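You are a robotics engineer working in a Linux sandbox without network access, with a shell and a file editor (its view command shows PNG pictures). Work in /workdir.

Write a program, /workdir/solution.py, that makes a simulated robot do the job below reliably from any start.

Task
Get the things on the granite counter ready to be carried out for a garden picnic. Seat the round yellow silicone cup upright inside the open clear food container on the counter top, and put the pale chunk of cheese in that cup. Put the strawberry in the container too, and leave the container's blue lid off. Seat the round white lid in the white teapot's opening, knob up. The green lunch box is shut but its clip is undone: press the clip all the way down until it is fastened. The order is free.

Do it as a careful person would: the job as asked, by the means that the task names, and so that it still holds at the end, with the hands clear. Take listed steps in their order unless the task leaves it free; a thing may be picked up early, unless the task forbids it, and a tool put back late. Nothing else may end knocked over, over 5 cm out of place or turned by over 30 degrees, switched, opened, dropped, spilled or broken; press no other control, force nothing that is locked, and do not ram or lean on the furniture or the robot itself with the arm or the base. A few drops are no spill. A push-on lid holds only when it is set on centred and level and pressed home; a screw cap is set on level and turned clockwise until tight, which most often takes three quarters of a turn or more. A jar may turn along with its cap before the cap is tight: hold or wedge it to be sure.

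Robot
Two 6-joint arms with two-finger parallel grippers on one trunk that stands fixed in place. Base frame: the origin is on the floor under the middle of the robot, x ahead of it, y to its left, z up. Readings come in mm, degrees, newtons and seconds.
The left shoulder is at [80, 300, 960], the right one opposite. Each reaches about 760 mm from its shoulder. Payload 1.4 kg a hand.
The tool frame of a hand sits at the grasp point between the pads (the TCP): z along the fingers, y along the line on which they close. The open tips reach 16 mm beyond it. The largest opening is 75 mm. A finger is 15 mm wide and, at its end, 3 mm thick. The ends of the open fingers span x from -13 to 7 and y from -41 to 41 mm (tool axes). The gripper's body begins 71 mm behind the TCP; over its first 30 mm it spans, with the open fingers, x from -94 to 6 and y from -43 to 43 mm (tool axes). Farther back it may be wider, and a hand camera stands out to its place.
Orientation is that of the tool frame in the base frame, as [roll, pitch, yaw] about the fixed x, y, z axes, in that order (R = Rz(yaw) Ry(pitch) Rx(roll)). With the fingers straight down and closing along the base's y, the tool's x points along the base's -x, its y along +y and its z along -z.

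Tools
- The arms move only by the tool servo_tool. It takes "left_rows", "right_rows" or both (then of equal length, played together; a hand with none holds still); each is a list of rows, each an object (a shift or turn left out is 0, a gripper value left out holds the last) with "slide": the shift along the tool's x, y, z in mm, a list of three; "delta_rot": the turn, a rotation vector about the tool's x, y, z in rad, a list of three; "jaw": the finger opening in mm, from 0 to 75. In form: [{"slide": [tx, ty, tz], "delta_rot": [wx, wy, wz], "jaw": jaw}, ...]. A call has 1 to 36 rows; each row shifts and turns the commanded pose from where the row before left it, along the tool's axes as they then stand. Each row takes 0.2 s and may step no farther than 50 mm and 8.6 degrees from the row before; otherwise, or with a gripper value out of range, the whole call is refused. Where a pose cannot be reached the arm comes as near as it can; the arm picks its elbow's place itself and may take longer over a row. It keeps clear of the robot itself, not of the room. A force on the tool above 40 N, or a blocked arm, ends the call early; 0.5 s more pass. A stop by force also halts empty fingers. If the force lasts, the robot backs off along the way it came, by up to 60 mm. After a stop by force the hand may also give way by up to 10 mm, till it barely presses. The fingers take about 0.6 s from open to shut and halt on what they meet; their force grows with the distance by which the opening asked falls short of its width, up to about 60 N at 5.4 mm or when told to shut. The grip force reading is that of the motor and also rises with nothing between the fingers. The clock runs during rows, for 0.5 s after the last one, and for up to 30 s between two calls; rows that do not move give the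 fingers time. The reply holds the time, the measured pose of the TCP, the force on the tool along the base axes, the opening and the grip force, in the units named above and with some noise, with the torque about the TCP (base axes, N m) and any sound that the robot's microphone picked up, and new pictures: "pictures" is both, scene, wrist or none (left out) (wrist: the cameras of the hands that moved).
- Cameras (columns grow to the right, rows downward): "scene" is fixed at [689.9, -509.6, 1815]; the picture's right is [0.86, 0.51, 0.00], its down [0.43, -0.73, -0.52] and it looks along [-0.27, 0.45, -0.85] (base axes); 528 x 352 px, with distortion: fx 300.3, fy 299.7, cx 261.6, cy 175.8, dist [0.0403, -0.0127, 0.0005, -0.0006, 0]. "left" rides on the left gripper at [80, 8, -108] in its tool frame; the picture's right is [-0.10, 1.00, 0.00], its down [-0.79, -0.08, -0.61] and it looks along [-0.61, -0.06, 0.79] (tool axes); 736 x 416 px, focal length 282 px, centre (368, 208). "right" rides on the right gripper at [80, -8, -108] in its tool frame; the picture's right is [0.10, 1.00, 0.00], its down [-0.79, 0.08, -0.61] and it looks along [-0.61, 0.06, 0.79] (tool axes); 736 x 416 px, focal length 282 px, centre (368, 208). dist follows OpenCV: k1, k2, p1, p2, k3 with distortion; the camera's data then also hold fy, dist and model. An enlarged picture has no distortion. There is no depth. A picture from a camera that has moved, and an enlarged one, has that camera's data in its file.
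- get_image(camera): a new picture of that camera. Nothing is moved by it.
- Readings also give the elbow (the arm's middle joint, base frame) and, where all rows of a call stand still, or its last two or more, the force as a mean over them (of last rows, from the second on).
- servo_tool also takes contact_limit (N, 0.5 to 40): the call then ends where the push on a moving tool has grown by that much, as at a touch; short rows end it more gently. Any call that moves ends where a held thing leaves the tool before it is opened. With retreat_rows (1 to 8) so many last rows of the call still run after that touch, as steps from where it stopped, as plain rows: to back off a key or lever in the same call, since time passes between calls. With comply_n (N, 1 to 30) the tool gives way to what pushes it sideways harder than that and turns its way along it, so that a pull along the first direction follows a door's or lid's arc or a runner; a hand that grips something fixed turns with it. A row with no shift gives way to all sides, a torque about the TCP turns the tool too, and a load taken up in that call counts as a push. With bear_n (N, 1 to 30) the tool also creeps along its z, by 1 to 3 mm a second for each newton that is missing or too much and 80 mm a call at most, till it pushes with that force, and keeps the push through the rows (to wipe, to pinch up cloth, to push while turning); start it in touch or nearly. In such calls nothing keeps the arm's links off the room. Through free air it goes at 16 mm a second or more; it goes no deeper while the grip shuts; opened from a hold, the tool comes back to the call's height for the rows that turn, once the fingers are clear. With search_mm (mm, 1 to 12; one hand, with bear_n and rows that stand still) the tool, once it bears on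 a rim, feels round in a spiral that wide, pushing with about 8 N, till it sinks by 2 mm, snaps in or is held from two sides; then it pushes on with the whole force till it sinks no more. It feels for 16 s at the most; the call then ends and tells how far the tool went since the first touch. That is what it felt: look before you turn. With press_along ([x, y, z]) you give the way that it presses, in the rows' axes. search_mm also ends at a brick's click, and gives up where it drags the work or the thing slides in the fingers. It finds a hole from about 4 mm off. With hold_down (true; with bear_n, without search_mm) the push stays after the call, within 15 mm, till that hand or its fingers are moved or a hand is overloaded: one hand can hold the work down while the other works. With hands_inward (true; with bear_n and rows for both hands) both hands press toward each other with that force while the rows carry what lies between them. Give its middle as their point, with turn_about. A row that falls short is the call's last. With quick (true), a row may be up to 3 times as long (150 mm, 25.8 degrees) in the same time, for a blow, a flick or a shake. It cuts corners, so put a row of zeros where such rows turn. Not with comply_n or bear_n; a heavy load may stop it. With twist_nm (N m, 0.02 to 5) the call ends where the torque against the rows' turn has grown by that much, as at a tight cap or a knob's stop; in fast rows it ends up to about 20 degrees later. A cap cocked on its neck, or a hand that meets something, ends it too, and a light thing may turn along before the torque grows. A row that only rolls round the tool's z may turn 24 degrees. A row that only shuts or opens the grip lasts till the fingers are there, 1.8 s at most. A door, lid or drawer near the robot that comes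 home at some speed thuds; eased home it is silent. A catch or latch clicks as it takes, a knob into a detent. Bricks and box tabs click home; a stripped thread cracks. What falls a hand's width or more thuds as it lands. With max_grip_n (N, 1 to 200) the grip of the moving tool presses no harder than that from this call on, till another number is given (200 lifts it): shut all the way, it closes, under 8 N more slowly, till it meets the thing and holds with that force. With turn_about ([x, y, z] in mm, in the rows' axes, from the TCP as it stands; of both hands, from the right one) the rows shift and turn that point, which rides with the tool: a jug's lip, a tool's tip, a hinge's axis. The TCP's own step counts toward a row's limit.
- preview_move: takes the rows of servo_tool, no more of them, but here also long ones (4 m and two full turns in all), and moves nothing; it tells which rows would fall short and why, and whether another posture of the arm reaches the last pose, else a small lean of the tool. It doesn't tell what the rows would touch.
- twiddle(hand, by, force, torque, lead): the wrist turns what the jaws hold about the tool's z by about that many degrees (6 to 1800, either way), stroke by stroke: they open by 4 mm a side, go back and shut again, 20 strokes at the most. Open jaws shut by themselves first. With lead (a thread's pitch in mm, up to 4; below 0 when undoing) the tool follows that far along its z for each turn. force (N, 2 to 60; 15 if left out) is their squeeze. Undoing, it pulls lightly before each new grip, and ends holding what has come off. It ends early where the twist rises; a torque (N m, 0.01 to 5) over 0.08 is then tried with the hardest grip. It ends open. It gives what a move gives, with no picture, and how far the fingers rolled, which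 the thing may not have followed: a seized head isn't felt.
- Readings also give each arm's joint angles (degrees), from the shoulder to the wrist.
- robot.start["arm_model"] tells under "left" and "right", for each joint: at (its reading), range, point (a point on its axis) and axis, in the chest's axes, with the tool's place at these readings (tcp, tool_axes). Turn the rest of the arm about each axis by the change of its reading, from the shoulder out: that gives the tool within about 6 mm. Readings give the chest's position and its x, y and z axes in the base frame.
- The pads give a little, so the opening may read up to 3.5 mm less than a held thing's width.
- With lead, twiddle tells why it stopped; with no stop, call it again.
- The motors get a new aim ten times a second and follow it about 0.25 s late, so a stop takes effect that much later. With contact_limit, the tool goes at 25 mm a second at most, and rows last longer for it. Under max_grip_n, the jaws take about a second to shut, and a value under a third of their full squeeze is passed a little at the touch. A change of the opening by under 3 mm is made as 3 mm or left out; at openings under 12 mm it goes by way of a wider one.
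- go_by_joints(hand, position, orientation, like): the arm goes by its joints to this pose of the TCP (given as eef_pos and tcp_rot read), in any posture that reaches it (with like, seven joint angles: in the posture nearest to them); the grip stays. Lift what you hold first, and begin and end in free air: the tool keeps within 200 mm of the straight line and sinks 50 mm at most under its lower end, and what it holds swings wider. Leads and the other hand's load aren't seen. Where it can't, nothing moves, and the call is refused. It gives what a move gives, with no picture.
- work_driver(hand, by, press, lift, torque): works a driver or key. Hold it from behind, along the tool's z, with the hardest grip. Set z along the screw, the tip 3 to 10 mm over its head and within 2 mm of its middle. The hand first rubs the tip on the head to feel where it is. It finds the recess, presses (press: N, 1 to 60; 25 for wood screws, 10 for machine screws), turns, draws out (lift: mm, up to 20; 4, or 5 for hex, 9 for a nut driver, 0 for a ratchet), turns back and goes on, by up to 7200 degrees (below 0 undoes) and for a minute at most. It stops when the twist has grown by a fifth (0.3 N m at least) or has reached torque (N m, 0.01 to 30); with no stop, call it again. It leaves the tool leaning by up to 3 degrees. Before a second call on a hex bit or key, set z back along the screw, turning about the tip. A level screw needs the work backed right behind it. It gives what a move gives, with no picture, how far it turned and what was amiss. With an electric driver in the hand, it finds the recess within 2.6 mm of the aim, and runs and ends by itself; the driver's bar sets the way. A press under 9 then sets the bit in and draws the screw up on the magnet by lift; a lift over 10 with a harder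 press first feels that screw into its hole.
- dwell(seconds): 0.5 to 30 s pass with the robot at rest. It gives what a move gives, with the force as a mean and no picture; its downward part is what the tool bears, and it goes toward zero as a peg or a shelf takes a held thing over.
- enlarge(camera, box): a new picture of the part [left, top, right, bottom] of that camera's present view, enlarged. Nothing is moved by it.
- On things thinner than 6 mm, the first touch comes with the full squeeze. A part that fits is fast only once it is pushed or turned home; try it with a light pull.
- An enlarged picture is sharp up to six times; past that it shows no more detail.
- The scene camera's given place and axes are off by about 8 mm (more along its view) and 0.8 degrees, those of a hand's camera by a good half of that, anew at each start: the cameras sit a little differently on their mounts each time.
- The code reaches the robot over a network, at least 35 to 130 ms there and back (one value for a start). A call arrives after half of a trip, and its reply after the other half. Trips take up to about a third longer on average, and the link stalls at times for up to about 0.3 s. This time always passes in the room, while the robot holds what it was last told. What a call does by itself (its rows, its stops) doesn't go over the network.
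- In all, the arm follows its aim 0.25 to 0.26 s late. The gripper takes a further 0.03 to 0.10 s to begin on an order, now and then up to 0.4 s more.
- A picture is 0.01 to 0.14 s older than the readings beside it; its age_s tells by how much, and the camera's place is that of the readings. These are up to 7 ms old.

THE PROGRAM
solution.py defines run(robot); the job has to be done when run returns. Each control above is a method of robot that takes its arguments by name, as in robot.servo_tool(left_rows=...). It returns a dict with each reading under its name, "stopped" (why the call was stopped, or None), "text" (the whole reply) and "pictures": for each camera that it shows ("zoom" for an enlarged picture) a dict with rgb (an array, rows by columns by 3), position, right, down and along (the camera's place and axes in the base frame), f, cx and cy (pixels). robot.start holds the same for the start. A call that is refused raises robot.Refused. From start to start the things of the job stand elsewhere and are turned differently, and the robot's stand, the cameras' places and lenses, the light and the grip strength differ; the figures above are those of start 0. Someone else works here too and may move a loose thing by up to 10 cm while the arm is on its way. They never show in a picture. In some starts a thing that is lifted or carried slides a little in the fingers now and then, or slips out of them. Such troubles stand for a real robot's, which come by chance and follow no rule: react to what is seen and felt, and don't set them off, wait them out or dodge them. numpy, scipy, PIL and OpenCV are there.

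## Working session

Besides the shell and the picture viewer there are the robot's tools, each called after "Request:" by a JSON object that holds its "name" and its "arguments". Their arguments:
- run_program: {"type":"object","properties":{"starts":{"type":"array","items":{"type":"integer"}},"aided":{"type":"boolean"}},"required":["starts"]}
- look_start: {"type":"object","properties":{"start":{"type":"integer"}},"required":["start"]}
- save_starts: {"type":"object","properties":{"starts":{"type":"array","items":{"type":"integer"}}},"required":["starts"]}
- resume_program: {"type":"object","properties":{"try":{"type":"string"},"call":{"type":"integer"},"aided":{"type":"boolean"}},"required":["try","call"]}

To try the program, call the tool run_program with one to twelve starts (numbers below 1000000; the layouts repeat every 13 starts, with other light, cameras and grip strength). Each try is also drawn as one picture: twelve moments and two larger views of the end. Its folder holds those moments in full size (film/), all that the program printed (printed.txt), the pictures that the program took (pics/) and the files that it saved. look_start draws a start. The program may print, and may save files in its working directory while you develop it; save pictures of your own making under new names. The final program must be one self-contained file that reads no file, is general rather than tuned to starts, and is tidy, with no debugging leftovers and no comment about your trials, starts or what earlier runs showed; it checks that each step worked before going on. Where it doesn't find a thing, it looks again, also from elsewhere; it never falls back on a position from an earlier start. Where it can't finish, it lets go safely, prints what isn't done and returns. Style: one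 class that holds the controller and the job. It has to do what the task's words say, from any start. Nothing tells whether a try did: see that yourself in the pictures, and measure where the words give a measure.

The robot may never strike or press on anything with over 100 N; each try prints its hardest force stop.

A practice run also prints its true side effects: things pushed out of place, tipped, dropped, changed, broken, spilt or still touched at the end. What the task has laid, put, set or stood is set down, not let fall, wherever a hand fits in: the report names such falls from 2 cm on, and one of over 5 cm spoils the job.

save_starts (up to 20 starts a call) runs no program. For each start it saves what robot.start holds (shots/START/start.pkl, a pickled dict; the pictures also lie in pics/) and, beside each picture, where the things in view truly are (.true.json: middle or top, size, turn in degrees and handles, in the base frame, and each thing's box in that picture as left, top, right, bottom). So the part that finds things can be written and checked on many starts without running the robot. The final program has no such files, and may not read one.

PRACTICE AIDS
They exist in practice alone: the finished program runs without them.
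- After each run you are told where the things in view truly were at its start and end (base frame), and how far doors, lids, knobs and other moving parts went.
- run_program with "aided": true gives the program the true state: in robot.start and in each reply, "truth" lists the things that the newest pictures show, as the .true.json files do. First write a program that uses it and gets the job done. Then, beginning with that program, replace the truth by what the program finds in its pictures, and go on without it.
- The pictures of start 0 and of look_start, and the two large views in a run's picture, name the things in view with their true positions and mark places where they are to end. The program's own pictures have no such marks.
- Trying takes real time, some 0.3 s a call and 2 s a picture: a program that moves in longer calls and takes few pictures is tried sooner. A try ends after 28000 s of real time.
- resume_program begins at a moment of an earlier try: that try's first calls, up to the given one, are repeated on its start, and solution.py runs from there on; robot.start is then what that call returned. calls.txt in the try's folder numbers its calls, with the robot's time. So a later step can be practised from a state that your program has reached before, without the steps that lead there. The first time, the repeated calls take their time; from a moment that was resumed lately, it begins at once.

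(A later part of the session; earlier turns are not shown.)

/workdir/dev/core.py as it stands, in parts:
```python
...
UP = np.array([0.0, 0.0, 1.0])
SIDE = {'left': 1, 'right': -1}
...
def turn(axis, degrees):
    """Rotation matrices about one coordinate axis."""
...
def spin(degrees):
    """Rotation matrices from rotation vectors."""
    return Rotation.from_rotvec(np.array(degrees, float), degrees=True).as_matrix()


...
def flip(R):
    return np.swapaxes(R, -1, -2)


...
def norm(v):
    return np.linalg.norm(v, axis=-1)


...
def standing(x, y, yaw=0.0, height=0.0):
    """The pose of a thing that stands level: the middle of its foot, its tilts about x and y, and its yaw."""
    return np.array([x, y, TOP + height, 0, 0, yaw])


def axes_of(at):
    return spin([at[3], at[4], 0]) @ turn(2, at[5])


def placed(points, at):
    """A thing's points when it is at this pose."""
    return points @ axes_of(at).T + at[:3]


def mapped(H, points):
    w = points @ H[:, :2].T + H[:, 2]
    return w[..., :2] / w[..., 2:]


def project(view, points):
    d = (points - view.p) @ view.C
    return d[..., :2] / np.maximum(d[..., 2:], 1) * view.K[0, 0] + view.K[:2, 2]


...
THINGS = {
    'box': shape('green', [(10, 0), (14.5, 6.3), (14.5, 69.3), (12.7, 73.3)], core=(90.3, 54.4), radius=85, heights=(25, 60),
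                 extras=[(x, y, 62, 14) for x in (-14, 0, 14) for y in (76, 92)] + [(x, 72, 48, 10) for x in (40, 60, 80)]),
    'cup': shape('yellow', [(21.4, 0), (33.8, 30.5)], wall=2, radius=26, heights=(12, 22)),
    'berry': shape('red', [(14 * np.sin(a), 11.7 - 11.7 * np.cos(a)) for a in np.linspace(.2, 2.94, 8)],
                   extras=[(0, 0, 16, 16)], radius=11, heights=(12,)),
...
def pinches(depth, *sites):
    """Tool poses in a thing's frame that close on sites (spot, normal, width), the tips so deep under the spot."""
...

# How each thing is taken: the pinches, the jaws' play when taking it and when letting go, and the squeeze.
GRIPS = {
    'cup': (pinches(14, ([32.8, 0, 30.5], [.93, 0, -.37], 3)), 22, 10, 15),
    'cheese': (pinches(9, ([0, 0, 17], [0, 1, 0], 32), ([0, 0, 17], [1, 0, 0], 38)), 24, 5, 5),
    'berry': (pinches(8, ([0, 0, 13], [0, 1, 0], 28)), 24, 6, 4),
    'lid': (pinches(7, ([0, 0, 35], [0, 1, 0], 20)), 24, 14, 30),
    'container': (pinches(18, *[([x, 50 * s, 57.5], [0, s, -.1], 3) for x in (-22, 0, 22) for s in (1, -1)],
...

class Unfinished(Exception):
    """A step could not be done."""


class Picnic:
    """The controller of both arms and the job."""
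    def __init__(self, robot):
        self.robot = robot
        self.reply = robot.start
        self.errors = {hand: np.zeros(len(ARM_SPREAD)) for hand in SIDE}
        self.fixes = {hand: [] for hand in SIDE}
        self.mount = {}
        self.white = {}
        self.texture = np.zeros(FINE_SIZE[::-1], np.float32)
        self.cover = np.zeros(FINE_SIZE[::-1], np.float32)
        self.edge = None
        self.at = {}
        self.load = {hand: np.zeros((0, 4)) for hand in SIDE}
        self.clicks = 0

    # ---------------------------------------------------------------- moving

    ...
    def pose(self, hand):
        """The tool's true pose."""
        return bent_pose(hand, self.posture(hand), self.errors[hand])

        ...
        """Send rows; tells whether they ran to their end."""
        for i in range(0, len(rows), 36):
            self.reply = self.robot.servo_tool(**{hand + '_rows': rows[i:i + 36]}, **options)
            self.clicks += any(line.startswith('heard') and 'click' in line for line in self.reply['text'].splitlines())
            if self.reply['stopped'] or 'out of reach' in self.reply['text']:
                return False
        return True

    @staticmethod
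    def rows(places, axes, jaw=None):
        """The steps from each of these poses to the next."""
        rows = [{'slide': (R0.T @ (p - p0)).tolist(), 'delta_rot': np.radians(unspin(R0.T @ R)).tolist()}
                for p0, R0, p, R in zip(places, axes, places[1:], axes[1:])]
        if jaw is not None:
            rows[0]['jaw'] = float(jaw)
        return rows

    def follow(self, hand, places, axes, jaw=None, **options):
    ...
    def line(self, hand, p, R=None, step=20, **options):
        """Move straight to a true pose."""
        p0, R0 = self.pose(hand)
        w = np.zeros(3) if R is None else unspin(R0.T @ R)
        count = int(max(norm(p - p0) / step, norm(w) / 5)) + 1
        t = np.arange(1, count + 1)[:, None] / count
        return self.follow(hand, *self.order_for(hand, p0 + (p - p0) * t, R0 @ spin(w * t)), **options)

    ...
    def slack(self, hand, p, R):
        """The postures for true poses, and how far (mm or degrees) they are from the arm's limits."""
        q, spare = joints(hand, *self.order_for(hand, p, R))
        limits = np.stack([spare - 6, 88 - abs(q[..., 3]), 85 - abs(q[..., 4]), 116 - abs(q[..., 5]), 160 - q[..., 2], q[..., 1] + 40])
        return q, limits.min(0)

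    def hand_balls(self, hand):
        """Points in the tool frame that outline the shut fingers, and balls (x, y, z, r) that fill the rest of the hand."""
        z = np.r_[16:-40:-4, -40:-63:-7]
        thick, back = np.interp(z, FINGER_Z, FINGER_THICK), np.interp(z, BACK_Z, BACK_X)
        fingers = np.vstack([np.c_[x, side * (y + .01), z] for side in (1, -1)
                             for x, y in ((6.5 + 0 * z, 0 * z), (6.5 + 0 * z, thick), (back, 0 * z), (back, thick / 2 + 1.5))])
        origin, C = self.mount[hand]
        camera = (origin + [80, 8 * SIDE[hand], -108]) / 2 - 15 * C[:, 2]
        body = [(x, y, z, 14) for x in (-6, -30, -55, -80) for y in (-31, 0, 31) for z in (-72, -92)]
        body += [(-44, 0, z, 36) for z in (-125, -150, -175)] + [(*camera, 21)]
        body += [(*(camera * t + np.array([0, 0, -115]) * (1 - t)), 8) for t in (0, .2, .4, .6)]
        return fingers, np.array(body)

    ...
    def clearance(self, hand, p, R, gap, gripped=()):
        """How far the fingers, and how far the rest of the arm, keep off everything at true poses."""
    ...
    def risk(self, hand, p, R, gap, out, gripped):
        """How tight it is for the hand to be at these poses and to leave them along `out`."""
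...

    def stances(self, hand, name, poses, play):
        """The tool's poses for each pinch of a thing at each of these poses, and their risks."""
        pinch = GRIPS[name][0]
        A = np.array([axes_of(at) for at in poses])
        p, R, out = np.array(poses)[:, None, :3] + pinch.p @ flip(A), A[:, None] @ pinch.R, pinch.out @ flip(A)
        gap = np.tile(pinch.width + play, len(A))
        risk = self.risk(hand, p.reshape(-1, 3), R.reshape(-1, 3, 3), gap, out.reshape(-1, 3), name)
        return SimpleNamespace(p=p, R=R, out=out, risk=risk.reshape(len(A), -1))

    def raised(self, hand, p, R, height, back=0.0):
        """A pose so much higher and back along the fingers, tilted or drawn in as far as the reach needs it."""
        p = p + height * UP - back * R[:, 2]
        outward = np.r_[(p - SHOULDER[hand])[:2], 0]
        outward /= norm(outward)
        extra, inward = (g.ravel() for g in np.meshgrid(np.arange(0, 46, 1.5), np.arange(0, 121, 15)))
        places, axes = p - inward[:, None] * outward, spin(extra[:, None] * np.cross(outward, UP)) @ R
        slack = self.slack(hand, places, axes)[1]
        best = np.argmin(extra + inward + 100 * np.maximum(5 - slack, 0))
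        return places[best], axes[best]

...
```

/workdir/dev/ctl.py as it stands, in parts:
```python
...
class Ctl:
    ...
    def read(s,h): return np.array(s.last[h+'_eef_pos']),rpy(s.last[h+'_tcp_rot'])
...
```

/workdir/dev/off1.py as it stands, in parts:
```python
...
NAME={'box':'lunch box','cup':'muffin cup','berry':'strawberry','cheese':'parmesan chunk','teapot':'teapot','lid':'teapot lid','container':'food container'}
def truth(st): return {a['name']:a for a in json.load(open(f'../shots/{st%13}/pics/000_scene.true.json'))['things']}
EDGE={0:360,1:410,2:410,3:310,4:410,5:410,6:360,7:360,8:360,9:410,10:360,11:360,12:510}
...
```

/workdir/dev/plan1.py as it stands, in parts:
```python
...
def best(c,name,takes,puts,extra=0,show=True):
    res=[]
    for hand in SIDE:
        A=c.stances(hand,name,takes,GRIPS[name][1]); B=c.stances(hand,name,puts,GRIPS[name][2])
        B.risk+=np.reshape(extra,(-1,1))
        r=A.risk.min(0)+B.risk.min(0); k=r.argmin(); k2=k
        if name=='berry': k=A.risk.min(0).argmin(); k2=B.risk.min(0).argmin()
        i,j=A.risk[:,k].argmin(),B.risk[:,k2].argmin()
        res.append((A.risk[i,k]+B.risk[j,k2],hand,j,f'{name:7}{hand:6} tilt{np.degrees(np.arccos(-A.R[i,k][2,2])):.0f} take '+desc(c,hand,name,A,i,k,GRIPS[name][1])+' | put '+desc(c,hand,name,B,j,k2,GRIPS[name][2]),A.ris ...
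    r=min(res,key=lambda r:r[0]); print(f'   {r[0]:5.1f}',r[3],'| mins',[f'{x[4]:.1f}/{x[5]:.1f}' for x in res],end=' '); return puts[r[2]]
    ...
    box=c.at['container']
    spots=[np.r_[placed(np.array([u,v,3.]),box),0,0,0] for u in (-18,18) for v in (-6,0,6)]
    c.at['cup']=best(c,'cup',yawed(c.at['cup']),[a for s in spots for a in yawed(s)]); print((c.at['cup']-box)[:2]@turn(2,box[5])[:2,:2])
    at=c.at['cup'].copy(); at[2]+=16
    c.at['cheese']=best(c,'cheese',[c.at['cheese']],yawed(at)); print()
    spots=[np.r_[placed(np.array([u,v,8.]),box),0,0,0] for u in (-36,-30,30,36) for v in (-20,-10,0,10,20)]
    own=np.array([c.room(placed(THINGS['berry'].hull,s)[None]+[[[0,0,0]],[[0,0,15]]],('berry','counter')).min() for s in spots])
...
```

```bash
cd /workdir/dev; python3 - <<'EOF'
s=open('core.py').read()
def rep(a,b,n=1):
    global s
    assert s.count(a)==n,(a,s.count(a))
    s=s.replace(a,b)
rep("body += [(-44, 0, z, 36) for z in (-125, -150, -175)] + [(*camera, 21)]","body += [(-44, 0, z, 36) for z in (-125, -150, -175)]\n        body += [(*camera + C @ [x, y, z], 3) for x in (-12, 12) for y in (-12, 12) for z in (-12, 0, 12)]")
rep('''    def stances(self, hand, name, poses, play):
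        """The tool's poses for each pinch of a thing at each of these poses, and their risks."""
        pinch = GRIPS[name][0]
''','''    def stances(self, hand, name, pinch, poses, play):
        """The tool's poses for each pinch of a thing at each of these poses, and their risks."""
''')
rep('''def placed(points, at):''','''def pose_of(p, A):
    """The pose of a thing at this place with these axes."""
    axis = np.cross(UP, A[:, 2])
    tilt = axis / (norm(axis) + 1e-9) * np.degrees(np.arctan2(norm(axis), A[2, 2]))
    rest = spin(-tilt) @ A
    return np.r_[p, tilt[:2], np.degrees(np.arctan2(rest[1, 0], rest[0, 0]))]


def placed(points, at):''')
rep('''    @staticmethod
    def between(''','''    def reach(self, hand, p, R, within=1.5, **options):
        """Move straight to a true pose, and mend what the soft joints leave of the way."""
        for _ in range(4):
            if not self.line(hand, p, R, **options):
                return False
            if norm(self.pose(hand)[0] - p) < within:
                break
        return True

    @staticmethod
    def between(''')
open('core.py','w').write(s)
s=open('plan1.py').read()
s=s.replace("c.stances(hand,name,takes","c.stances(hand,name,GRIPS[name][0],takes").replace("c.stances(hand,name,puts","c.stances(hand,name,GRIPS[name][0],puts")
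s=s.replace("spots=[np.r_[placed(np.array([u,v,8.]),box),0,0,0] for u in (-36,-30,30,36) for v in (-20,-10,0,10,20)]","spots=[np.r_[placed(np.array([u,v,17.]),box),0,0,0] for u in (-38,-33,-28,28,33,38) for v in (-24,-16,-8,0,8,16,24)]")
s=s.replace("np.array([u,v,3.])","np.array([u,v,8.])")
s=s.replace("at=c.at['cup'].copy(); at[2]+=16","c.at['cup'][2]-=5; at=c.at['cup'].copy(); at[2]+=18")
open('plan1.py','w').write(s)
EOF
python3 plan1.py 0 1 2 3 4 5 7 8 9 | cut -c1-150
```

```text
L 0
     0.4 lid    right  tilt50 take r0.2 sl42 f58.0 b61 q-2,-2 | put r0.2 sl34 f21.5 b61 q0,0 | mins ['0.0/inf', '0.0/0.2'] 
     0.7 cup    left   tilt29 take r0.2 sl45 f17.3 b34 q-0,49 | put r0.5 sl38 f11.4 b24 q5,58 | mins ['0.2/0.5', '128.1/6.9'] [-18.   6.]
     1.1 cheese left   tilt40 take r0.1 sl45 f38.0 b64 q6,7 | put r1.0 sl43 f5.4 b33 q-1,-1 | mins ['0.0/0.4', '0.0/4.6'] 
     4.7 berry  left   tilt25 take r0.0 sl48 f35.0 b48 q-0,-1 | put r4.7 sl22 f2.7 b33 q-20,-39 | mins ['0.0/4.7', '1.1/13.7'] [33.  0.] t3.2
L 1
     1.9 lid    right  tilt75 take r1.2 sl19 f58.0 b21 q3,1 | put r0.8 sl21 f21.5 b51 q1,0 | mins ['70.8/inf', '0.0/0.7'] 
     8.3 cup    left   tilt53 take r0.4 sl68 f35.8 b24 q-3,25 | put r7.9 sl12 f1.0 b10 q6,32 | mins ['0.2/7.9', '5.0/2.0'] [-18.  -6.]
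     1.2 cheese right  tilt50 take r0.3 sl58 f33.0 b42 q16,14 | put r0.9 sl30 f6.7 b24 q2,2 | mins ['1.0/10.8', '0.1/0.9'] 
    12.7 berry  right  tilt30 take r0.0 sl41 f35.0 b73 q2,4 | put r12.6 sl61 f-1.0 b27 q7,7 | mins ['0.0/14.4', '0.0/12.6'] [33. 16.] t2.5
L 2
     3.0 lid    right  tilt80 take r2.0 sl14 f58.0 b42 q48,11 | put r1.0 sl25 f21.5 b31 q19,4 | mins ['0.9/inf', '0.0/1.0'] 
     2.2 cup    right  tilt40 take r0.5 sl19 f41.9 b58 q-7,-43 | put r1.7 sl28 f5.2 b17 q7,-27 | mins ['0.1/2.3', '0.2/1.2'] [18. -6.]
     1.6 cheese right  tilt45 take r0.2 sl44 f38.0 b51 q15,16 | put r1.4 sl27 f5.1 b26 q13,14 | mins ['0.3/1.3', '0.0/0.7'] 
    10.1 berry  right  tilt50 take r2.2 sl27 f5.5 b14 q24,21 | put r7.8 sl12 f1.0 b33 q7,12 | mins ['0.1/12.7', '2.2/7.8'] [-33.  -8.] t2.9
L 3
     1.2 lid    right  tilt60 take r0.8 sl17 f58.0 b32 q16,10 | put r0.5 sl22 f21.5 b66 q1,1 | mins ['0.3/inf', '0.0/0.4'] 
     3.9 cup    left   tilt40 take r0.1 sl55 f41.9 b53 q6,-28 | put r3.8 sl7 f5.0 b18 q-11,-49 | mins ['0.1/3.8', '16.6/53.6'] [-18.  -0.]
     4.4 cheese left   tilt50 take r0.7 sl61 f36.8 b17 q2,2 | put r3.7 sl16 f2.5 b24 q2,2 | mins ['0.0/3.7', '0.2/2461.3'] 
    14.2 berry  left   tilt25 take r0.0 sl44 f35.0 b74 q-1,-2 | put r14.2 sl26 f-1.0 b17 q-12,-10 | mins ['0.0/14.2', '0.2/766.6'] [ 28. -24.] t1.4
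L 4
     1.0 lid    right  tilt65 take r0.6 sl22 f58.0 b55 q6,3 | put r0.5 sl28 f21.5 b61 q-1,-1 | mins ['0.3/inf', '0.0/0.5'] 
     2.0 cup    right  tilt40 take r0.2 sl40 f41.9 b43 q-8,26 | put r1.9 sl20 f5.0 b18 q-7,26 | mins ['0.1/8.3', '0.2/1.9'] [-18.  -0.]
     1.4 cheese right  tilt45 take r0.8 sl47 f27.5 b29 q-38,-52 | put r0.6 sl25 f7.8 b28 q3,3 | mins ['0.2/12.0', '0.2/0.6'] 
     8.8 berry  right  tilt30 take r0.0 sl41 f23.3 b51 q1,2 | put r8.8 sl14 f0.5 b17 q29,28 | mins ['0.1/23.7', '0.0/8.8'] [33. 24.] t1.5
L 5
     0.7 lid    right  tilt60 take r0.4 sl39 f58.0 b29 q1,1 | put r0.3 sl36 f21.5 b66 q-2,-1 | mins ['0.2/inf', '0.0/0.3'] 
     2.1 cup    left   tilt40 take r0.2 sl35 f25.3 b36 q-3,32 | put r1.9 sl17 f5.8 b17 q11,47 | mins ['0.2/1.9', '86359.9/8.2'] [-18.   6.]
     1.6 cheese left   tilt50 take r0.4 sl42 f38.0 b48 q-26,-25 | put r1.2 sl22 f6.4 b24 q-13,-11 | mins ['0.1/1.2', '0.7/3.6'] 
    13.7 berry  left   tilt25 take r0.0 sl47 f35.0 b76 q0,0 | put r13.7 sl32 f-1.0 b30 q-36,-37 | mins ['0.0/13.7', '0.4/13.4'] [38. -8.] t1.9
L 7
     0.6 lid    right  tilt55 take r0.3 sl26 f58.0 b55 q-2,-1 | put r0.3 sl30 f21.5 b70 q-2,-1 | mins ['10.1/inf', '0.0/0.3'] 
     1.6 cup    left   tilt36 take r0.8 sl33 f15.2 b37 q-27,-83 | put r0.8 sl30 f8.4 b19 q-4,-44 | mins ['0.1/0.8', '0.5/0.6'] [18.  6.]
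     0.7 cheese left   tilt45 take r0.2 sl68 f22.5 b33 q-8,-8 | put r0.5 sl34 f8.1 b29 q-3,-3 | mins ['0.1/0.5', '0.1/0.7'] 
     3.2 berry  right  tilt35 take r0.0 sl49 f35.0 b56 q-0,-0 | put r3.2 sl16 f5.7 b19 q-36,-37 | mins ['0.0/13.0', '0.0/3.2'] [-38.   8.] t1.9
L 8
     2.2 lid    right  tilt60 take r1.6 sl32 f58.0 b11 q-4,-3 | put r0.6 sl19 f21.5 b66 q2,1 | mins ['inf/inf', '0.0/0.4'] 
     1.4 cup    left   tilt36 take r0.1 sl55 f34.4 b48 q-8,28 | put r1.3 sl22 f6.7 b20 q12,56 | mins ['0.1/1.3', '0.3/0.5'] [18.  0.]
     0.6 cheese right  tilt40 take r0.1 sl62 f31.5 b49 q-3,-4 | put r0.5 sl42 f7.8 b33 q5,6 | mins ['1.1/0.8', '0.0/0.5'] 
     4.4 berry  right  tilt40 take r0.1 sl50 f35.0 b40 q-0,-0 | put r4.3 sl11 f4.1 b36 q13,29 | mins ['0.0/12.6', '0.1/4.3'] [-33.   0.] t2.9
L 9
     3.6 lid    right  tilt85 take r2.3 sl10 f58.0 b24 q23,2 | put r1.3 sl16 f21.5 b40 q3,0 | mins ['2.6/inf', '0.0/1.3'] 
     2.2 cup    left   tilt40 take r0.2 sl55 f14.8 b33 q-3,31 | put r2.0 sl21 f5.0 b17 q12,50 | mins ['0.2/2.0', '5.3/1.0'] [-18.  -0.]
     1.5 cheese right  tilt45 take r0.2 sl64 f18.6 b29 q-3,-3 | put r1.3 sl24 f5.4 b30 q14,15 | mins ['26.6/2.2', '0.1/0.7'] 
     8.8 berry  right  tilt40 take r0.1 sl62 f15.9 b50 q5,6 | put r8.7 sl17 f0.5 b31 q18,28 | mins ['0.0/13.8', '0.1/8.7'] [33.  0.] t2.4
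```

```bash
cd /workdir/dev; python3 - <<'EOF'
s=open('core.py').read()
def rep(a,b,n=1):
    global s
    assert s.count(a)==n,(a,s.count(a))
    s=s.replace(a,b)
i=s.index("def axes_of(at):"); j=s.index("def mapped(H")
s=s[:i]+'''def axes_of(at):
    return spin(at[..., 3:] * [1, 1, 0]) @ turn(2, at[..., 5])


def pose_of(p, A):
    """The pose of a thing at this place with these axes."""
    axis = np.cross(UP, A[:, 2])
    tilt = axis / (norm(axis) + 1e-9) * np.degrees(np.arctan2(norm(axis), A[2, 2]))
    rest = spin(-tilt) @ A
    return np.r_[p, tilt[:2], np.degrees(np.arctan2(rest[1, 0], rest[0, 0]))]


def placed(points, at):
    """A thing's points when it is at this pose, or at each of these."""
    return points @ flip(axes_of(at)) + at[..., None, :3]


'''+s[j:]
i=s.index("# How each thing is taken"); j=s.index("class Unfinished")
s=s[:i]+'''def handling(pinch, squeeze, wide, narrow, host=None, spread=(0, 0), heights=(0, 0), lean=0):
    """How a thing is moved: its pinches, their force, the jaws' play before and after, and where it may be let go."""
    return SimpleNamespace(**locals())


HANDLING = {
    'cup': handling(pinches(13, ([32.8, 0, 30.5], [.93, 0, -.37], 3)), 15, 22, 10, 'container', (23, 11), (5, 14), 5),
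    'cheese': handling(pinches(9, ([0, 0, 17], [0, 1, 0], 32), ([0, 0, 17], [1, 0, 0], 38)), 5, 24, 5, 'cup', (2, 2), (15, 26), 10),
    'berry': handling(pinches(8, ([0, 0, 13], [0, 1, 0], 28)), 4, 24, 4, 'container', (42, 30), (6, 20), 45),
    'lid': handling(pinches(7, ([0, 0, 35], [0, 1, 0], 20)), 30, 24, 14, 'teapot', (0, 0), (111.5, 111.5)),
    'container': handling(pinches(18, *[([x, 50 * s, 57.5], [0, s, -.1], 3) for x in (-22, 0, 22) for s in (1, -1)],
                                  *[([62 * s, 0, 57.5], [s, 0, -.1], 3) for s in (1, -1)]), 25, 22, 12)}


'''+s[j:]
rep('''        A = np.array([axes_of(at) for at in poses])
        p, R, out = np.array(poses)[:, None, :3] + pinch.p @ flip(A), A[:, None] @ pinch.R, pinch.out @ flip(A)
''','''        A = axes_of(poses)
        p, R, out = placed(pinch.p, poses), A[:, None] @ pinch.R, pinch.out @ flip(A)
''')
rep('''    def raised(self''','''    def own_risk(self, name, poses):
        """How near a thing comes to the others on its way down to these poses."""
        hull = THINGS[name].hull
        points = placed(hull[::len(hull) // 40 + 1], poses)
        room = np.minimum(*(self.room(points + height * UP, (name, 'counter')).min(1) for height in (8, 18)))
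        return 6 * np.exp(-room / 2.5)

    def goals(self, name, count):
        """Poses at which a thing may be let go where the job wants it, and what speaks against each."""
        how = HANDLING[name]
        u = self.chance.uniform(-1, 1, (8 * count, 6))
        local = np.c_[u[:, :2] * how.spread, np.interp(u[:, 2], (-1, 1), how.heights)]
        poses = np.c_[placed(local, self.at[how.host]), u[:, 3:] * [how.lean, how.lean, 180]]
        poses[:, :3] += 12 * (UP - axes_of(poses)[..., 2])
        cost = np.ptp(how.heights) / 12 * (u[:, 2] + 1) / 2 + (u[:, 3:5] ** 2).sum(1) * (0 < how.lean < 20) / 3
        if name == 'cup':
            cost += ((23 - abs(local[:, 0])) / 7) ** 2
        against = cost * 0
        if how.host == 'container':
            against = self.own_risk(name, poses)
        good = np.argsort(against + cost * (name == 'cup') / 3)[:count] if how.host == 'container' else np.arange(count)
        return poses[good], (cost + against)[good]

    def raised(self''')
rep("        self.clicks = 0\n","        self.clicks = 0\n        self.chance = np.random.default_rng(0)\n")
open('core.py','w').write(s)
EOF
cat > plan1.py <<'EOF'
from off1 import *
def world(L):
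    c=Picnic(SimpleNamespace(start={})); T=truth(L); c.edge=EDGE[L]
    C=np.array([[0,-.79,-.61],[1,0,0],[0,-.61,.79]])
    c.mount={h:(np.array([80,8*SIDE[h],-108.]),C) for h in SIDE}
    for n in THINGS: t=T[NAME[n]]; c.at[n]=standing(*t['centre'][:2],t['yaw'])
    c.at['box'][5]=90; c.at['box'][0]+=3.6
    return c
def yawed(at,step=10): return np.array([np.r_[at[:5],y] for y in range(0,360,step)])
def desc(c,hand,name,S,i,k,gap):
    p,R=S.p[i,k],S.R[i,k]; q,sl=c.slack(hand,p,R); f,b=c.clearance(hand,p,R,gap,(name,'counter'))
    return f'r{S.risk[i,k]:.1f} sl{sl:.0f} f{f:.1f} b{b:.0f} t{np.degrees(np.arccos(-R[2,2])):.0f} q{q[4]:.0f},{q[5]:.0f}'
def best(c,name):
    how=HANDLING[name]; res=[]; takes=c.at[name][None] if name=='cheese' else yawed(c.at[name]); puts,cost=c.goals(name,400)
    for hand in SIDE:
        A=c.stances(hand,name,how.pinch,takes,how.wide); B=c.stances(hand,name,how.pinch,puts,how.narrow); B.risk+=cost[:,None]
        r=A.risk.min(0)+(B.risk.min() if name=='berry' else B.risk.min(0)); k=r.argmin(); i=A.risk[:,k].argmin()
        res.append((r[k],hand,k,desc(c,hand,name,A,i,k,how.pinch.width[k]+how.wide)))
    r,hand,k,d=min(res); hold=SimpleNamespace(**{a:v[k:k+1] for a,v in vars(how.pinch).items()})
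    puts,cost=c.goals(name,8000); B=c.stances(hand,name,hold,puts,how.narrow); B.risk+=cost[:,None]; j=B.risk.argmin()
    host=c.at[how.host]; loc=(puts[j,:3]+12*(axes_of(puts[j])[:,2]-UP)-host[:3])@axes_of(host)
    print(f'   {r:5.1f} {name:7}{hand:6} take',d,'| put',desc(c,hand,name,B,j,0,hold.width[0]+how.narrow),f'cost{cost[j]:.1f}',loc,puts[j,3:5],f'other {max(res)[0]:.1f}')
    c.at[name]=standing(*puts[j,:2],puts[j,5],{'cup':3,'cheese':16,'berry':3,'lid':111.5}[name])
if __name__=='__main__':
  for L in map(int,sys.argv[1:]):
    c=world(L); t=time.time()
    for n in ('cup','cheese','berry'): best(c,n)
    print('L',L,f't{time.time()-t:.1f}')
EOF
python3 plan1.py 0 1 2 3 4 5 7 8 9 | cut -c1-170
```

```text
     1.8 cup    left   take r0.2 sl50 f12.7 b34 t33 q-2,40 | put r1.5 sl43 f8.6 b24 t32 q0,43 cost0.9 [-19.5  -2.7   8. ] [-0.3  0.6] other 121.9
     1.3 cheese left   take r0.1 sl49 f36.9 b71 t35 q5,7 | put r1.3 sl33 f6.5 b41 t37 q0,7 cost0.6 [-0.7 -0.4 21.5] [ 2.8 -3.7] other 2.3
     2.7 berry  left   take r0.0 sl48 f35.0 b48 t25 q-0,-1 | put r4.3 sl16 f2.5 b29 t24 q0,-19 cost0.9 [33.3  6.4 14.5] [-7.5  3. ] other 12.9
L 0 t8.8
     9.4 cup    left   take r0.4 sl68 f35.6 b25 t53 q-3,25 | put r7.1 sl10 f2.1 b16 t54 q11,31 cost1.6 [-17.4  -5.1  11.1] [-2.9  2.4] other 16.6
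     1.6 cheese right  take r0.3 sl58 f33.0 b42 t50 q16,14 | put r1.1 sl30 f8.5 b27 t50 q-5,-7 cost0.5 [-0.5 -0.5 21. ] [-2.1 -1.3] other 4.2
    14.0 berry  right  take r0.0 sl41 f35.0 b73 t30 q2,4 | put r7.5 sl15 f1.5 b15 t39 q-16,23 cost1.7 [ 34.1 -15.4  19.5] [26.   3.5] other 16.3
L 1 t11.9
     2.9 cup    right  take r0.5 sl19 f42.9 b59 t40 q-7,-43 | put r1.9 sl37 f9.6 b27 t41 q-10,-42 cost1.4 [18.8 -2.4 13.3] [2.7 1.7] other 3.1
     1.7 cheese right  take r0.2 sl44 f38.0 b51 t45 q15,16 | put r1.4 sl36 f8.5 b28 t47 q6,2 cost0.9 [ 0.9  1.7 25.1] [-1.9 -2.7] other 2.3
    12.3 berry  left   take r0.1 sl42 f16.6 b43 t35 q3,5 | put r8.0 sl17 f1.0 b17 t41 q-4,-34 cost1.6 [-27.6 -14.3  18.5] [-18.4  -0.2] other 14.5
L 2 t13.8
     3.4 cup    left   take r0.2 sl51 f42.9 b42 t45 q3,-29 | put r2.6 sl19 f7.2 b18 t45 q-8,-43 cost1.3 [-19.7  -1.4  13.6] [-1.7 -0.1] other 44.2
     2.3 cheese left   take r0.7 sl61 f36.8 b17 t50 q2,2 | put r1.5 sl26 f8.6 b27 t53 q2,-4 cost0.9 [ 1.9 -0.5 24.5] [-4.7 -2. ] other 935.0
     7.1 berry  left   take r0.0 sl44 f35.0 b74 t25 q-1,-2 | put r12.8 sl2 f0.5 b12 t38 q2,35 cost1.0 [ 32.2 -11.5  12.9] [  7.3 -20. ] other 24.3
L 3 t10.9
     2.4 cup    right  take r0.2 sl59 f41.7 b40 t45 q-5,27 | put r2.0 sl22 f11.2 b22 t43 q-4,23 cost1.4 [-18.1   6.4  11.4] [-2.9  0.2] other 10.8
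     2.0 cheese right  take r0.5 sl54 f38.0 b51 t45 q31,37 | put r1.4 sl30 f6.3 b27 t48 q9,12 cost0.5 [-0.5  0.3 20.1] [ 3.3 -2.4] other 7.9
    12.7 berry  right  take r0.0 sl41 f23.3 b51 t30 q1,2 | put r9.9 sl7 f1.1 b13 t37 q-4,-61 cost1.3 [27.3 23.3 19. ] [-13.9 -27.3] other 20.5
L 4 t12.7
     2.6 cup    left   take r0.2 sl43 f20.6 b32 t45 q-8,24 | put r2.2 sl23 f7.6 b20 t43 q7,37 cost1.2 [-19.1  -1.6   9.9] [-0.4  2.2] other 74974.9
     1.9 cheese left   take r0.3 sl48 f38.0 b49 t45 q-23,-26 | put r1.4 sl27 f9.9 b28 t49 q3,13 cost0.9 [-1.6  0.7 22.9] [ 4.3 -7.6] other 3.3
     9.2 berry  left   take r0.0 sl47 f35.0 b76 t25 q0,0 | put r10.3 sl29 f0.5 b8 t46 q6,-15 cost0.9 [17.3 20.5 13.3] [-19.  -14.1] other 14.4
L 5 t18.3
     2.4 cup    left   take r0.8 sl33 f15.4 b38 t36 q-27,-83 | put r1.7 sl24 f9.3 b22 t36 q-0,-37 cost1.0 [18.8 -0.3  7.6] [1.2 0.3] other 5.4
     1.0 cheese left   take r0.2 sl68 f22.5 b33 t45 q-8,-8 | put r0.9 sl27 f7.9 b32 t43 q5,2 cost0.3 [-1.2 -1.6 18.3] [-0.7  3. ] other 1.6
     2.6 berry  right  take r0.0 sl49 f35.0 b56 t35 q-0,-0 | put r3.4 sl47 f4.9 b12 t51 q-20,-22 cost0.8 [-35.7  20.4  14.5] [ 11.  -11.7] other 9.3
L 7 t15.3
     2.4 cup    left   take r0.1 sl47 f30.6 b44 t33 q-11,26 | put r2.1 sl16 f8.1 b20 t34 q10,61 cost0.8 [19.8 -1.4  6.7] [-0.5 -1.4] other 3.0
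     1.0 cheese right  take r0.0 sl52 f30.8 b59 t35 q-3,-4 | put r0.8 sl31 f6.4 b33 t37 q4,2 cost0.0 [-0.5  0.9 15. ] [-1.1 -3. ] other 3.4
     5.3 berry  right  take r0.1 sl50 f35.0 b40 t40 q-0,-0 | put r3.7 sl24 f3.0 b24 t26 q-5,28 cost0.9 [-37.7  18.1  14.9] [14.1 20. ] other 11.9
L 8 t15.5
     2.4 cup    left   take r0.2 sl55 f15.2 b34 t40 q-3,31 | put r2.2 sl18 f7.2 b21 t40 q10,48 cost1.0 [-20.   -6.2  10. ] [1. 0.] other 10.1
     1.7 cheese right  take r0.2 sl64 f18.6 b29 t45 q-3,-3 | put r1.4 sl26 f6.9 b33 t45 q-1,1 cost0.6 [ 1.4  0.5 22.5] [1.3 0.6] other 29.4
     5.0 berry  left   take r0.0 sl45 f19.9 b54 t30 q-3,-5 | put r10.6 sl57 f1.0 b5 t48 q3,-40 cost1.2 [25.7 23.5 19. ] [-30.7  -7.3] other 5.4
L 9 t9.5
```

```bash
cd /workdir/dev; python3 - <<'EOF'
s=open('core.py').read()
def rep(a,b,n=1):
    global s
    assert s.count(a)==n,(a,s.count(a))
    s=s.replace(a,b)
i=s.index("    def goals(self"); j=s.index("    def raised(self")
s=s[:i]+'''    def goals(self, name, count):
        """Poses at which a thing may be let go where the job wants it, and what speaks against each."""
        how = HANDLING[name]
        u = self.chance.uniform(-1, 1, (count, 7))
        along, across, height = np.mean(how.spots, 1)[:, None] + np.ptp(how.spots, axis=1)[:, None] * u.T[:3] / 2
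        poses = np.c_[placed(np.c_[along * np.sign(u[:, 6]), across, height], self.at[how.host]),
                      u[:, 3:6] * [how.lean, how.lean, 180]]
        cost = (height - how.spots[2][0]) / 10 + (u[:, 3:5] ** 2).sum(1) * how.lean / 15
        if name == 'berry':
            cost += 2 * np.exp((44 - np.hypot(along + 20, abs(across) + 5)) / 4)
        if how.host == 'container':
            cost += self.own_risk(name, poses)
        return poses, cost

'''+s[j:]
rep("host=None, spread=(0, 0), heights=(0, 0), lean=0","host=None, spots=None, lean=0")
rep("'container', (23, 11), (5, 14), 5)","'container', ((12, 23), (-11, 11), (5, 14)), 5)")
rep("'cup', (2, 2), (15, 26), 10)","'cup', ((0, 2), (-2, 2), (15, 26)), 10)")
rep("'container', (42, 30), (6, 20), 45)","'container', ((18, 38), (-24, 24), (5, 14)), 10)")
rep("'teapot', (0, 0), (111.5, 111.5))","'teapot', ((0, 0), (0, 0), (111.5, 111.5)))")
open('core.py','w').write(s)
s=open('plan1.py').read()
rep("(B.risk.min() if name=='berry' else B.risk.min(0))","B.risk.min(0)")
rep("+12*(axes_of(puts[j])[:,2]-UP)","")
rep("('cup','cheese','berry')","('berry','cup','cheese')")
open('plan1.py','w').write(s)
EOF
python3 plan1.py 0 1 2 3 4 5 7 8 9 | cut -c1-170
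```

```text
     1.7 berry  left   take r0.1 sl35 f35.0 b64 t40 q-1,-1 | put r1.5 sl21 f8.5 b21 t37 q-10,-19 cost0.7 [-28.8  14.9   7.9] [-3.5  3.2] other 16.4
     4.2 cup    left   take r0.2 sl62 f19.5 b40 t40 q6,42 | put r8.3 sl10 f1.8 b26 t39 q38,103 cost1.9 [15.4  7.5 12.5] [1.6 4.8] other 130.5
     1.5 cheese left   take r0.1 sl49 f36.9 b71 t35 q5,7 | put r1.3 sl36 f7.4 b43 t34 q-2,-2 cost0.9 [-0.8 -0.5 23.7] [0.7 0.6] other 2.7
L 0 t6.8
     4.3 berry  right  take r0.1 sl67 f35.0 b62 t45 q3,3 | put r2.6 sl16 f7.0 b16 t49 q1,-6 cost0.9 [-33.3 -16.5  10. ] [-2.7 -5.6] other 14.9
    14.1 cup    left   take r1.2 sl27 f13.0 b27 t49 q-39,-75 | put r11.6 sl5 f0.5 b33 t45 q-20,-52 cost1.9 [19.5 10.8 12.5] [-0.7  3.6] other 14.5
     2.0 cheese right  take r0.3 sl58 f33.0 b42 t50 q16,14 | put r1.9 sl23 f7.9 b32 t45 q24,19 cost1.1 [-1.   0.4 23.7] [-4.2  4.8] other 3.8
L 1 t3.5
     5.5 berry  left   take r0.3 sl66 f18.0 b26 t45 q-13,-13 | put r4.0 sl18 f5.7 b13 t52 q13,19 cost1.6 [ 27.6 -14.9  12.6] [-0.8 -9.1] other 5.7
     9.0 cup    right  take r0.2 sl40 f42.9 b39 t49 q3,-27 | put r7.7 sl41 f10.6 b14 t47 q10,-16 cost6.6 [ 22.5 -10.9   7.3] [2.  2.5] other 9.5
     2.5 cheese right  take r0.1 sl50 f38.0 b71 t40 q13,16 | put r2.2 sl20 f7.6 b29 t47 q21,15 cost1.3 [-1.8 -0.5 23.7] [-3.6 -6.9] other 2.8
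L 2 t6.5
    10.2 berry  left   take r1.0 sl38 f35.0 b14 t50 q-2,-2 | put r3.9 sl15 f7.2 b11 t54 q11,-2 cost1.4 [-32.1 -16.7  11.8] [-9.1 -0.5] other 177.4
    11.3 cup    left   take r0.2 sl46 f42.9 b36 t49 q-3,26 | put r8.5 sl33 f0.5 b28 t49 q-5,21 cost1.6 [17.7 -8.4 13.1] [-3.   1.1] other 141.6
     2.6 cheese left   take r0.2 sl65 f38.0 b29 t45 q2,2 | put r2.0 sl16 f8.1 b28 t47 q-7,2 cost1.1 [-0.5  1.8 22.8] [ 5.8 -3.5] other 2258.3
L 3 t4.6
     2.6 berry  right  take r0.3 sl62 f16.3 b31 t50 q11,9 | put r3.0 sl27 f6.0 b14 t51 q-12,-4 cost1.2 [-28.2  21.7  11.9] [4.6 2.3] other 18.6
     5.0 cup    right  take r0.4 sl70 f42.9 b28 t53 q15,-16 | put r3.7 sl15 f5.0 b18 t53 q33,7 cost1.2 [14.8  1.2 13.5] [ 3.7 -0.4] other 10.2
     2.2 cheese right  take r0.5 sl54 f38.0 b51 t45 q31,37 | put r1.6 sl32 f7.4 b33 t45 q5,3 cost1.0 [-1.5  1.4 24.7] [-1.1 -0.6] other 5.5
L 4 t7.4
     3.9 berry  left   take r0.2 sl29 f35.0 b50 t50 q0,0 | put r3.0 sl21 f8.0 b16 t50 q9,22 cost1.6 [-31.1  12.4  11.6] [ 8.4 -7. ] other 9.6
    12.4 cup    left   take r0.4 sl27 f30.5 b23 t36 q1,40 | put r13.8 sl1 f0.5 b39 t35 q24,70 cost1.1 [13.7  1.6 12.7] [-0.6  4.6] other 74701.1
     1.8 cheese left   take r0.3 sl48 f38.0 b49 t45 q-23,-26 | put r1.3 sl19 f8.2 b30 t45 q-15,-18 cost0.5 [-1.4  0.9 19.9] [-1.3  0.3] other 2.5
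L 5 t8.1
     2.1 berry  right  take r0.1 sl69 f35.0 b37 t45 q-0,-0 | put r1.8 sl26 f8.9 b20 t42 q10,16 cost1.0 [-27.9  15.2  11.2] [2.6 3.7] other 2.4
     2.9 cup    left   take r0.8 sl35 f10.8 b32 t33 q-21,-81 | put r1.7 sl21 f7.4 b29 t33 q-1,-39 cost0.9 [12.7 -6.4 10.2] [ 2.6 -1.8] other 7.0
     1.3 cheese left   take r0.1 sl58 f19.5 b44 t40 q-7,-8 | put r1.0 sl23 f6.5 b30 t39 q-6,-15 cost0.1 [-1.   1.1 15.3] [-3.7  2.1] other 1.7
L 7 t8.5
     1.8 berry  right  take r0.1 sl47 f16.5 b39 t40 q-8,-9 | put r1.4 sl25 f8.9 b23 t39 q11,9 cost0.8 [30.9 13.6 10.4] [-2.6 -0.1] other 3.3
     7.1 cup    left   take r0.4 sl50 f14.8 b29 t33 q-12,-62 | put r4.9 sl6 f6.0 b39 t29 q-8,-53 cost1.7 [-13.3  -6.9  13.6] [3.7 2.5] other 7.1
     0.9 cheese right  take r0.0 sl43 f38.0 b70 t30 q-2,-4 | put r0.8 sl31 f7.1 b37 t32 q3,2 cost0.2 [ 0.5 -1.7 17. ] [-0.8 -2. ] other 1.8
L 8 t8.2
     2.4 berry  right  take r0.2 sl58 f21.3 b50 t50 q7,6 | put r1.9 sl28 f9.5 b15 t49 q16,15 cost0.7 [-35.1  -7.5   8.9] [0.2 1.4] other 3.5
     9.4 cup    left   take r0.9 sl42 f14.5 b28 t45 q-34,-74 | put r6.3 sl37 f1.5 b33 t42 q-15,-44 cost1.5 [13.7  6.8 13.2] [3.2 1.6] other 15.3
     1.8 cheese right  take r0.1 sl61 f17.5 b42 t40 q-2,-3 | put r1.6 sl27 f7.2 b40 t39 q12,15 cost1.0 [ 0.9  1.4 24.6] [-0.   0.7] other 28.3
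L 9 t5.6
```

```bash
cd /workdir/dev; python3 - <<'EOF'
s=open('core.py').read()
def rep(a,b,n=1):
    global s
    assert s.count(a)==n,(a,s.count(a))
    s=s.replace(a,b)
rep("np.c_[along * np.sign(u[:, 6]), across, height]","np.c_[along * self.end * (-1 if name == 'berry' else 1), across, height]")
rep("(count, 7)","(count, 6)")
rep("((18, 38), (-24, 24), (5, 14)), 10)","((16, 36), (-24, 24), (5, 19)), 10)")
open('core.py','w').write(s)
s=open('plan1.py').read()
rep("    c=world(L); t=time.time()\n    for n in ('berry','cup','cheese'): best(c,n)","    t=time.time()\n    for order in (('berry','cup'),):\n        c=world(L); c.end=np.sign((c.at['container'][:2]-[60,300*np.sign(c.at['container'][1]+1)])@axes_of(c.at['container'])[:2,0])\n        for n in order: best(c,n)")
open('plan1.py','w').write(s)
EOF
python3 plan1.py 0 1 2 3 4 5 6 7 8 9 10 11 | cut -c1-170
```

```text
     2.7 berry  left   take r0.0 sl44 f35.0 b53 t30 q-0,-1 | put r2.8 sl25 f6.5 b31 t29 q-10,-30 cost2.0 [26.7 10.4 17.2] [-5.3  1.1] other 23.0
     2.2 cup    left   take r0.3 sl36 f17.7 b30 t24 q-4,57 | put r1.4 sl28 f9.5 b30 t23 q3,69 cost0.8 [-16.8  -2.9  10.2] [-1.2  1.6] other 121.4
L 0 t4.3
     7.5 berry  right  take r0.2 sl62 f35.0 b50 t50 q4,3 | put r5.6 sl20 f6.1 b20 t41 q10,24 cost4.3 [ 19.3 -14.8  17. ] [8.  9.7] other 15.1
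     8.8 cup    left   take r1.4 sl76 f36.1 b12 t58 q0,26 | put r5.8 sl16 f4.7 b12 t59 q1,20 cost2.7 [-22.3  -4.4  13.6] [-4.9  2.5] other 9.7
L 1 t4.3
    10.3 berry  right  take r4.3 sl7 f4.0 b16 t45 q21,23 | put r4.8 sl43 f5.4 b17 t42 q-9,5 cost3.3 [-19.3  17.5  15.5] [7.1 8.6] other 12.0
     2.7 cup    right  take r0.2 sl40 f42.9 b39 t49 q3,-27 | put r2.6 sl42 f6.1 b17 t48 q11,-14 cost1.2 [17.4 -5.8  9.5] [3.1 2.3] other 3.2
L 2 t4.7
     9.4 berry  left   take r0.2 sl45 f35.0 b26 t45 q-2,-2 | put r7.8 sl10 f3.8 b18 t45 q10,26 cost4.3 [ 19.1 -14.6  18.9] [ 9.2 -5.9] other 562.5
     3.4 cup    left   take r0.2 sl51 f42.9 b42 t45 q3,-29 | put r3.7 sl25 f4.1 b21 t45 q-14,-46 cost1.5 [-21.1   6.7  13.7] [ 0.1 -0.9] other 46.2
L 3 t2.9
     3.7 berry  right  take r0.3 sl62 f16.3 b31 t50 q11,9 | put r3.2 sl17 f8.0 b12 t49 q25,20 cost1.0 [21.3 22.3  7. ] [-3.   1.5] other 23.8
     2.8 cup    right  take r0.2 sl39 f42.9 b43 t40 q-8,26 | put r1.9 sl22 f8.1 b25 t40 q1,32 cost1.1 [-17.8   3.3  11.5] [-2.8 -0.9] other 13.8
L 4 t4.7
    10.9 berry  left   take r1.0 sl17 f35.0 b43 t65 q-27,-14 | put r15.1 sl9 f3.2 b1 t55 q41,30 cost3.9 [18.4 15.5 11.4] [6.8 9.5] other 15.0
     3.5 cup    left   take r0.2 sl43 f20.6 b34 t45 q-8,24 | put r2.8 sl23 f5.3 b25 t41 q16,51 cost1.3 [-16.6  -9.9  12.3] [2.9 2. ] other 74916.0
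L 5 t5.2
     2.9 berry  left   take r0.0 sl47 f35.0 b76 t25 q1,3 | put r2.8 sl22 f6.0 b32 t27 q-6,-12 cost1.8 [-26.7   4.   14.7] [-0.8 -2.3] other 7.1
     2.2 cup    left   take r0.4 sl46 f11.9 b24 t33 q1,45 | put r1.6 sl36 f8.4 b23 t35 q-5,30 cost1.0 [19.9  4.4  8.8] [-4.  -1.4] other 28.3
L 6 t4.4
     2.3 berry  left   take r0.1 sl35 f35.0 b62 t45 q1,1 | put r1.8 sl25 f8.8 b19 t44 q2,-4 cost1.0 [28.  12.5 10.9] [-2.6  3. ] other 3.4
     5.5 cup    left   take r0.1 sl47 f20.2 b38 t33 q-8,30 | put r5.1 sl21 f3.4 b35 t32 q17,70 cost2.3 [-12.6  10.1  12.2] [0.3 1.9] other 6.8
L 7 t4.5
     3.4 berry  right  take r0.1 sl28 f15.5 b45 t35 q-0,-0 | put r3.0 sl18 f6.4 b30 t26 q9,31 cost1.9 [-31.8   7.7  13.9] [5.2 9.5] other 7.3
     2.1 cup    left   take r0.1 sl63 f38.5 b44 t40 q-5,29 | put r1.8 sl19 f7.2 b27 t40 q-1,29 cost0.9 [14.7 -2.4 11.5] [-2.1  2.3] other 2.2
L 8 t4.9
     4.0 berry  right  take r0.1 sl62 f15.9 b50 t40 q5,6 | put r4.0 sl14 f5.6 b28 t33 q7,16 cost2.5 [26.4  1.1 15.5] [0.9 7.9] other 7.8
     2.6 cup    left   take r0.3 sl71 f20.4 b36 t49 q4,33 | put r2.4 sl21 f9.9 b23 t46 q-3,21 cost1.7 [-18.4  -1.   12.6] [-2.3  4.3] other 6.3
L 9 t4.2
     3.1 berry  left   take r0.0 sl48 f35.0 b51 t25 q-2,-4 | put r2.7 sl26 f5.7 b26 t26 q-4,-25 cost1.6 [-27.8  -6.   11.8] [-7.5  0.5] other 6.9
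     2.4 cup    left   take r0.3 sl36 f16.9 b29 t24 q-3,59 | put r1.7 sl25 f6.7 b29 t21 q3,70 cost0.6 [15.   9.3  6. ] [0.2 3.5] other 10.8
L 10 t4.7
     3.2 berry  left   take r0.3 sl24 f35.0 b50 t50 q1,1 | put r3.2 sl24 f6.5 b14 t46 q-34,-34 cost1.1 [-22.8  17.8   6.4] [3.1 5.2] other 5.4
     1.8 cup    left   take r0.3 sl50 f15.4 b31 t29 q-1,-51 | put r1.4 sl21 f8.3 b28 t30 q3,-41 cost0.8 [15.1 -6.7  9.8] [ 1.4 -1.2] other 8.5
L 11 t4.3
```

```bash
cd /workdir/dev; python3 - <<'EOF'
s=open('core.py').read()
def rep(a,b,n=1):
    global s
    assert s.count(a)==n,(a,s.count(a))
    s=s.replace(a,b)
rep("((16, 36), (-24, 24), (5, 19)), 10)","((20, 40), (-28, 28), (5, 19)), 10)")
rep("((12, 23), (-11, 11), (5, 14)), 5)","((-5, 23), (-11, 11), (5, 14)), 5)")
rep("np.hypot(along + 20, abs(across) + 5)","np.hypot(along + 8, abs(across) + 5)")
open('core.py','w').write(s)
s=open('plan1.py').read()
rep("c.end=np.sign(","c.end=-np.sign(")
open('plan1.py','w').write(s)
EOF
python3 plan1.py 0 1 2 3 4 5 6 7 8 9 10 11 | cut -c1-170
```

```text
     3.6 berry  left   take r0.1 sl35 f35.0 b64 t40 q-1,-1 | put r2.8 sl55 f6.0 b17 t47 q-14,-10 cost1.4 [-37.9  16.8   9.9] [ 1.4 -7.5] other 15.5
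     3.7 cup    left   take r0.3 sl61 f13.7 b33 t45 q1,33 | put r2.4 sl37 f8.1 b29 t42 q-23,-2 cost1.8 [-2.1 -6.5 12.9] [-4.   2.6] other 128.5
L 0 t4.2
     5.1 berry  right  take r0.1 sl61 f35.0 b66 t40 q3,4 | put r5.1 sl18 f3.4 b14 t50 q-0,-3 cost1.7 [-35.5 -21.5  10.2] [  2.7 -10. ] other 19.0
    10.4 cup    left   take r1.2 sl27 f13.0 b27 t49 q-39,-75 | put r9.3 sl14 f0.5 b24 t48 q-15,-47 cost1.2 [ 8.3  9.7 10.9] [-2.8  1.4] other 14.3
L 1 t4.1
     6.9 berry  right  take r2.2 sl27 f5.5 b14 t50 q24,21 | put r3.6 sl32 f7.2 b17 t50 q18,21 cost2.4 [38.3  3.9 13.2] [ 4.5 -0. ] other 6.9
     4.4 cup    right  take r0.5 sl19 f42.9 b59 t40 q-7,-43 | put r3.2 sl19 f4.3 b33 t38 q11,-12 cost1.4 [-5.8 -3.9 10.7] [4.8 3.8] other 7.1
L 2 t4.5
     7.3 berry  left   take r1.0 sl38 f35.0 b14 t50 q-2,-2 | put r6.2 sl11 f4.5 b9 t53 q-4,-7 cost1.8 [-30.3 -20.8   9.5] [-3.7 -1.8] other 151.2
     9.1 cup    left   take r0.3 sl49 f42.9 b31 t49 q10,-21 | put r6.6 sl25 f1.5 b32 t45 q-14,-38 cost1.8 [ 4.2  6.  13.1] [4.6 4.2] other 46.8
L 3 t3.2
     4.1 berry  right  take r0.1 sl61 f20.7 b41 t40 q1,1 | put r3.9 sl17 f5.6 b13 t47 q-10,-5 cost1.5 [-31.4  22.4   8.2] [ 6.6 -4.5] other 21.4
     3.9 cup    right  take r0.3 sl56 f42.9 b37 t49 q17,-14 | put r2.6 sl21 f6.5 b23 t49 q23,-1 cost1.4 [15.8  2.4 13.8] [ 4.7 -0.1] other 10.2
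L 4 t4.2
     4.9 berry  left   take r0.1 sl35 f35.0 b62 t45 q0,0 | put r4.2 sl16 f5.5 b17 t52 q12,18 cost2.2 [-33.9  23.5  15.7] [ 0.1 -9.2] other 12.7
     5.1 cup    left   take r0.4 sl27 f30.5 b23 t36 q1,40 | put r4.3 sl9 f4.9 b34 t35 q7,47 cost1.5 [-4.1 -9.4 14. ] [0.5 1.9] other 74909.3
L 5 t4.9
     3.6 berry  left   take r0.1 sl38 f35.0 b70 t35 q2,3 | put r2.9 sl37 f6.5 b23 t44 q-1,3 cost2.0 [ 38.7 -16.2  14.4] [-2.4 -9.1] other 5.0
     2.6 cup    left   take r0.3 sl40 f15.0 b26 t29 q3,54 | put r2.3 sl19 f6.5 b36 t24 q2,55 cost1.3 [ 4.3  9.2 10.3] [3.6 3.8] other 21.9
L 6 t4.3
     3.7 berry  right  take r0.1 sl60 f35.0 b47 t40 q-0,-0 | put r3.7 sl22 f6.0 b23 t41 q8,24 cost2.5 [-32.1  16.1   9.8] [9.2 1.8] other 5.5
     2.5 cup    left   take r0.9 sl32 f19.6 b43 t40 q-33,-84 | put r1.7 sl40 f8.4 b26 t39 q-3,-38 cost1.1 [18.8 -5.6 13. ] [1.1 1. ] other 6.5
L 7 t4.8
     3.1 berry  right  take r0.1 sl47 f16.5 b39 t40 q-8,-9 | put r2.7 sl34 f6.0 b19 t42 q12,15 cost1.4 [37.6 13.4  6.3] [ 0.8 -2. ] other 4.9
     4.2 cup    left   take r0.4 sl53 f19.9 b34 t36 q-17,-63 | put r3.6 sl16 f4.7 b28 t34 q-18,-68 cost1.3 [ 3.2 -8.3 10.5] [-0.5  2.3] other 4.3
L 8 t4.6
     2.8 berry  right  take r0.1 sl62 f15.9 b50 t40 q5,6 | put r3.3 sl31 f8.5 b19 t50 q14,11 cost2.5 [-39.4  -8.9  15.5] [ 1.7 -9.8] other 4.6
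     5.3 cup    left   take r1.0 sl32 f17.4 b23 t36 q-28,-84 | put r4.2 sl18 f3.5 b26 t37 q-16,-64 cost1.3 [-2.2  9.5 12.5] [-1.7 -0.5] other 11.4
L 9 t4.1
     3.0 berry  left   take r0.1 sl37 f35.0 b66 t40 q-3,-4 | put r2.5 sl25 f6.0 b19 t40 q-14,-20 cost1.1 [ 37.6 -11.2   5.1] [-1.3  0.3] other 4.2
     3.4 cup    left   take r0.2 sl44 f16.8 b34 t29 q1,51 | put r2.6 sl28 f5.0 b34 t25 q13,72 cost1.0 [-4.1 -2.3  7.1] [2.1 4.6] other 16.0
L 10 t5.3
     3.5 berry  left   take r0.1 sl35 f35.0 b66 t40 q1,1 | put r3.4 sl23 f5.4 b20 t43 q3,7 cost1.9 [31.1 21.6 13.6] [ 0.9 -3.5] other 13.0
     4.1 cup    left   take r0.1 sl40 f37.4 b50 t26 q-12,31 | put r3.6 sl19 f5.4 b39 t24 q11,77 cost1.9 [-13.5   8.9  13.2] [-0.   2.8] other 5.1
L 11 t4.1
```

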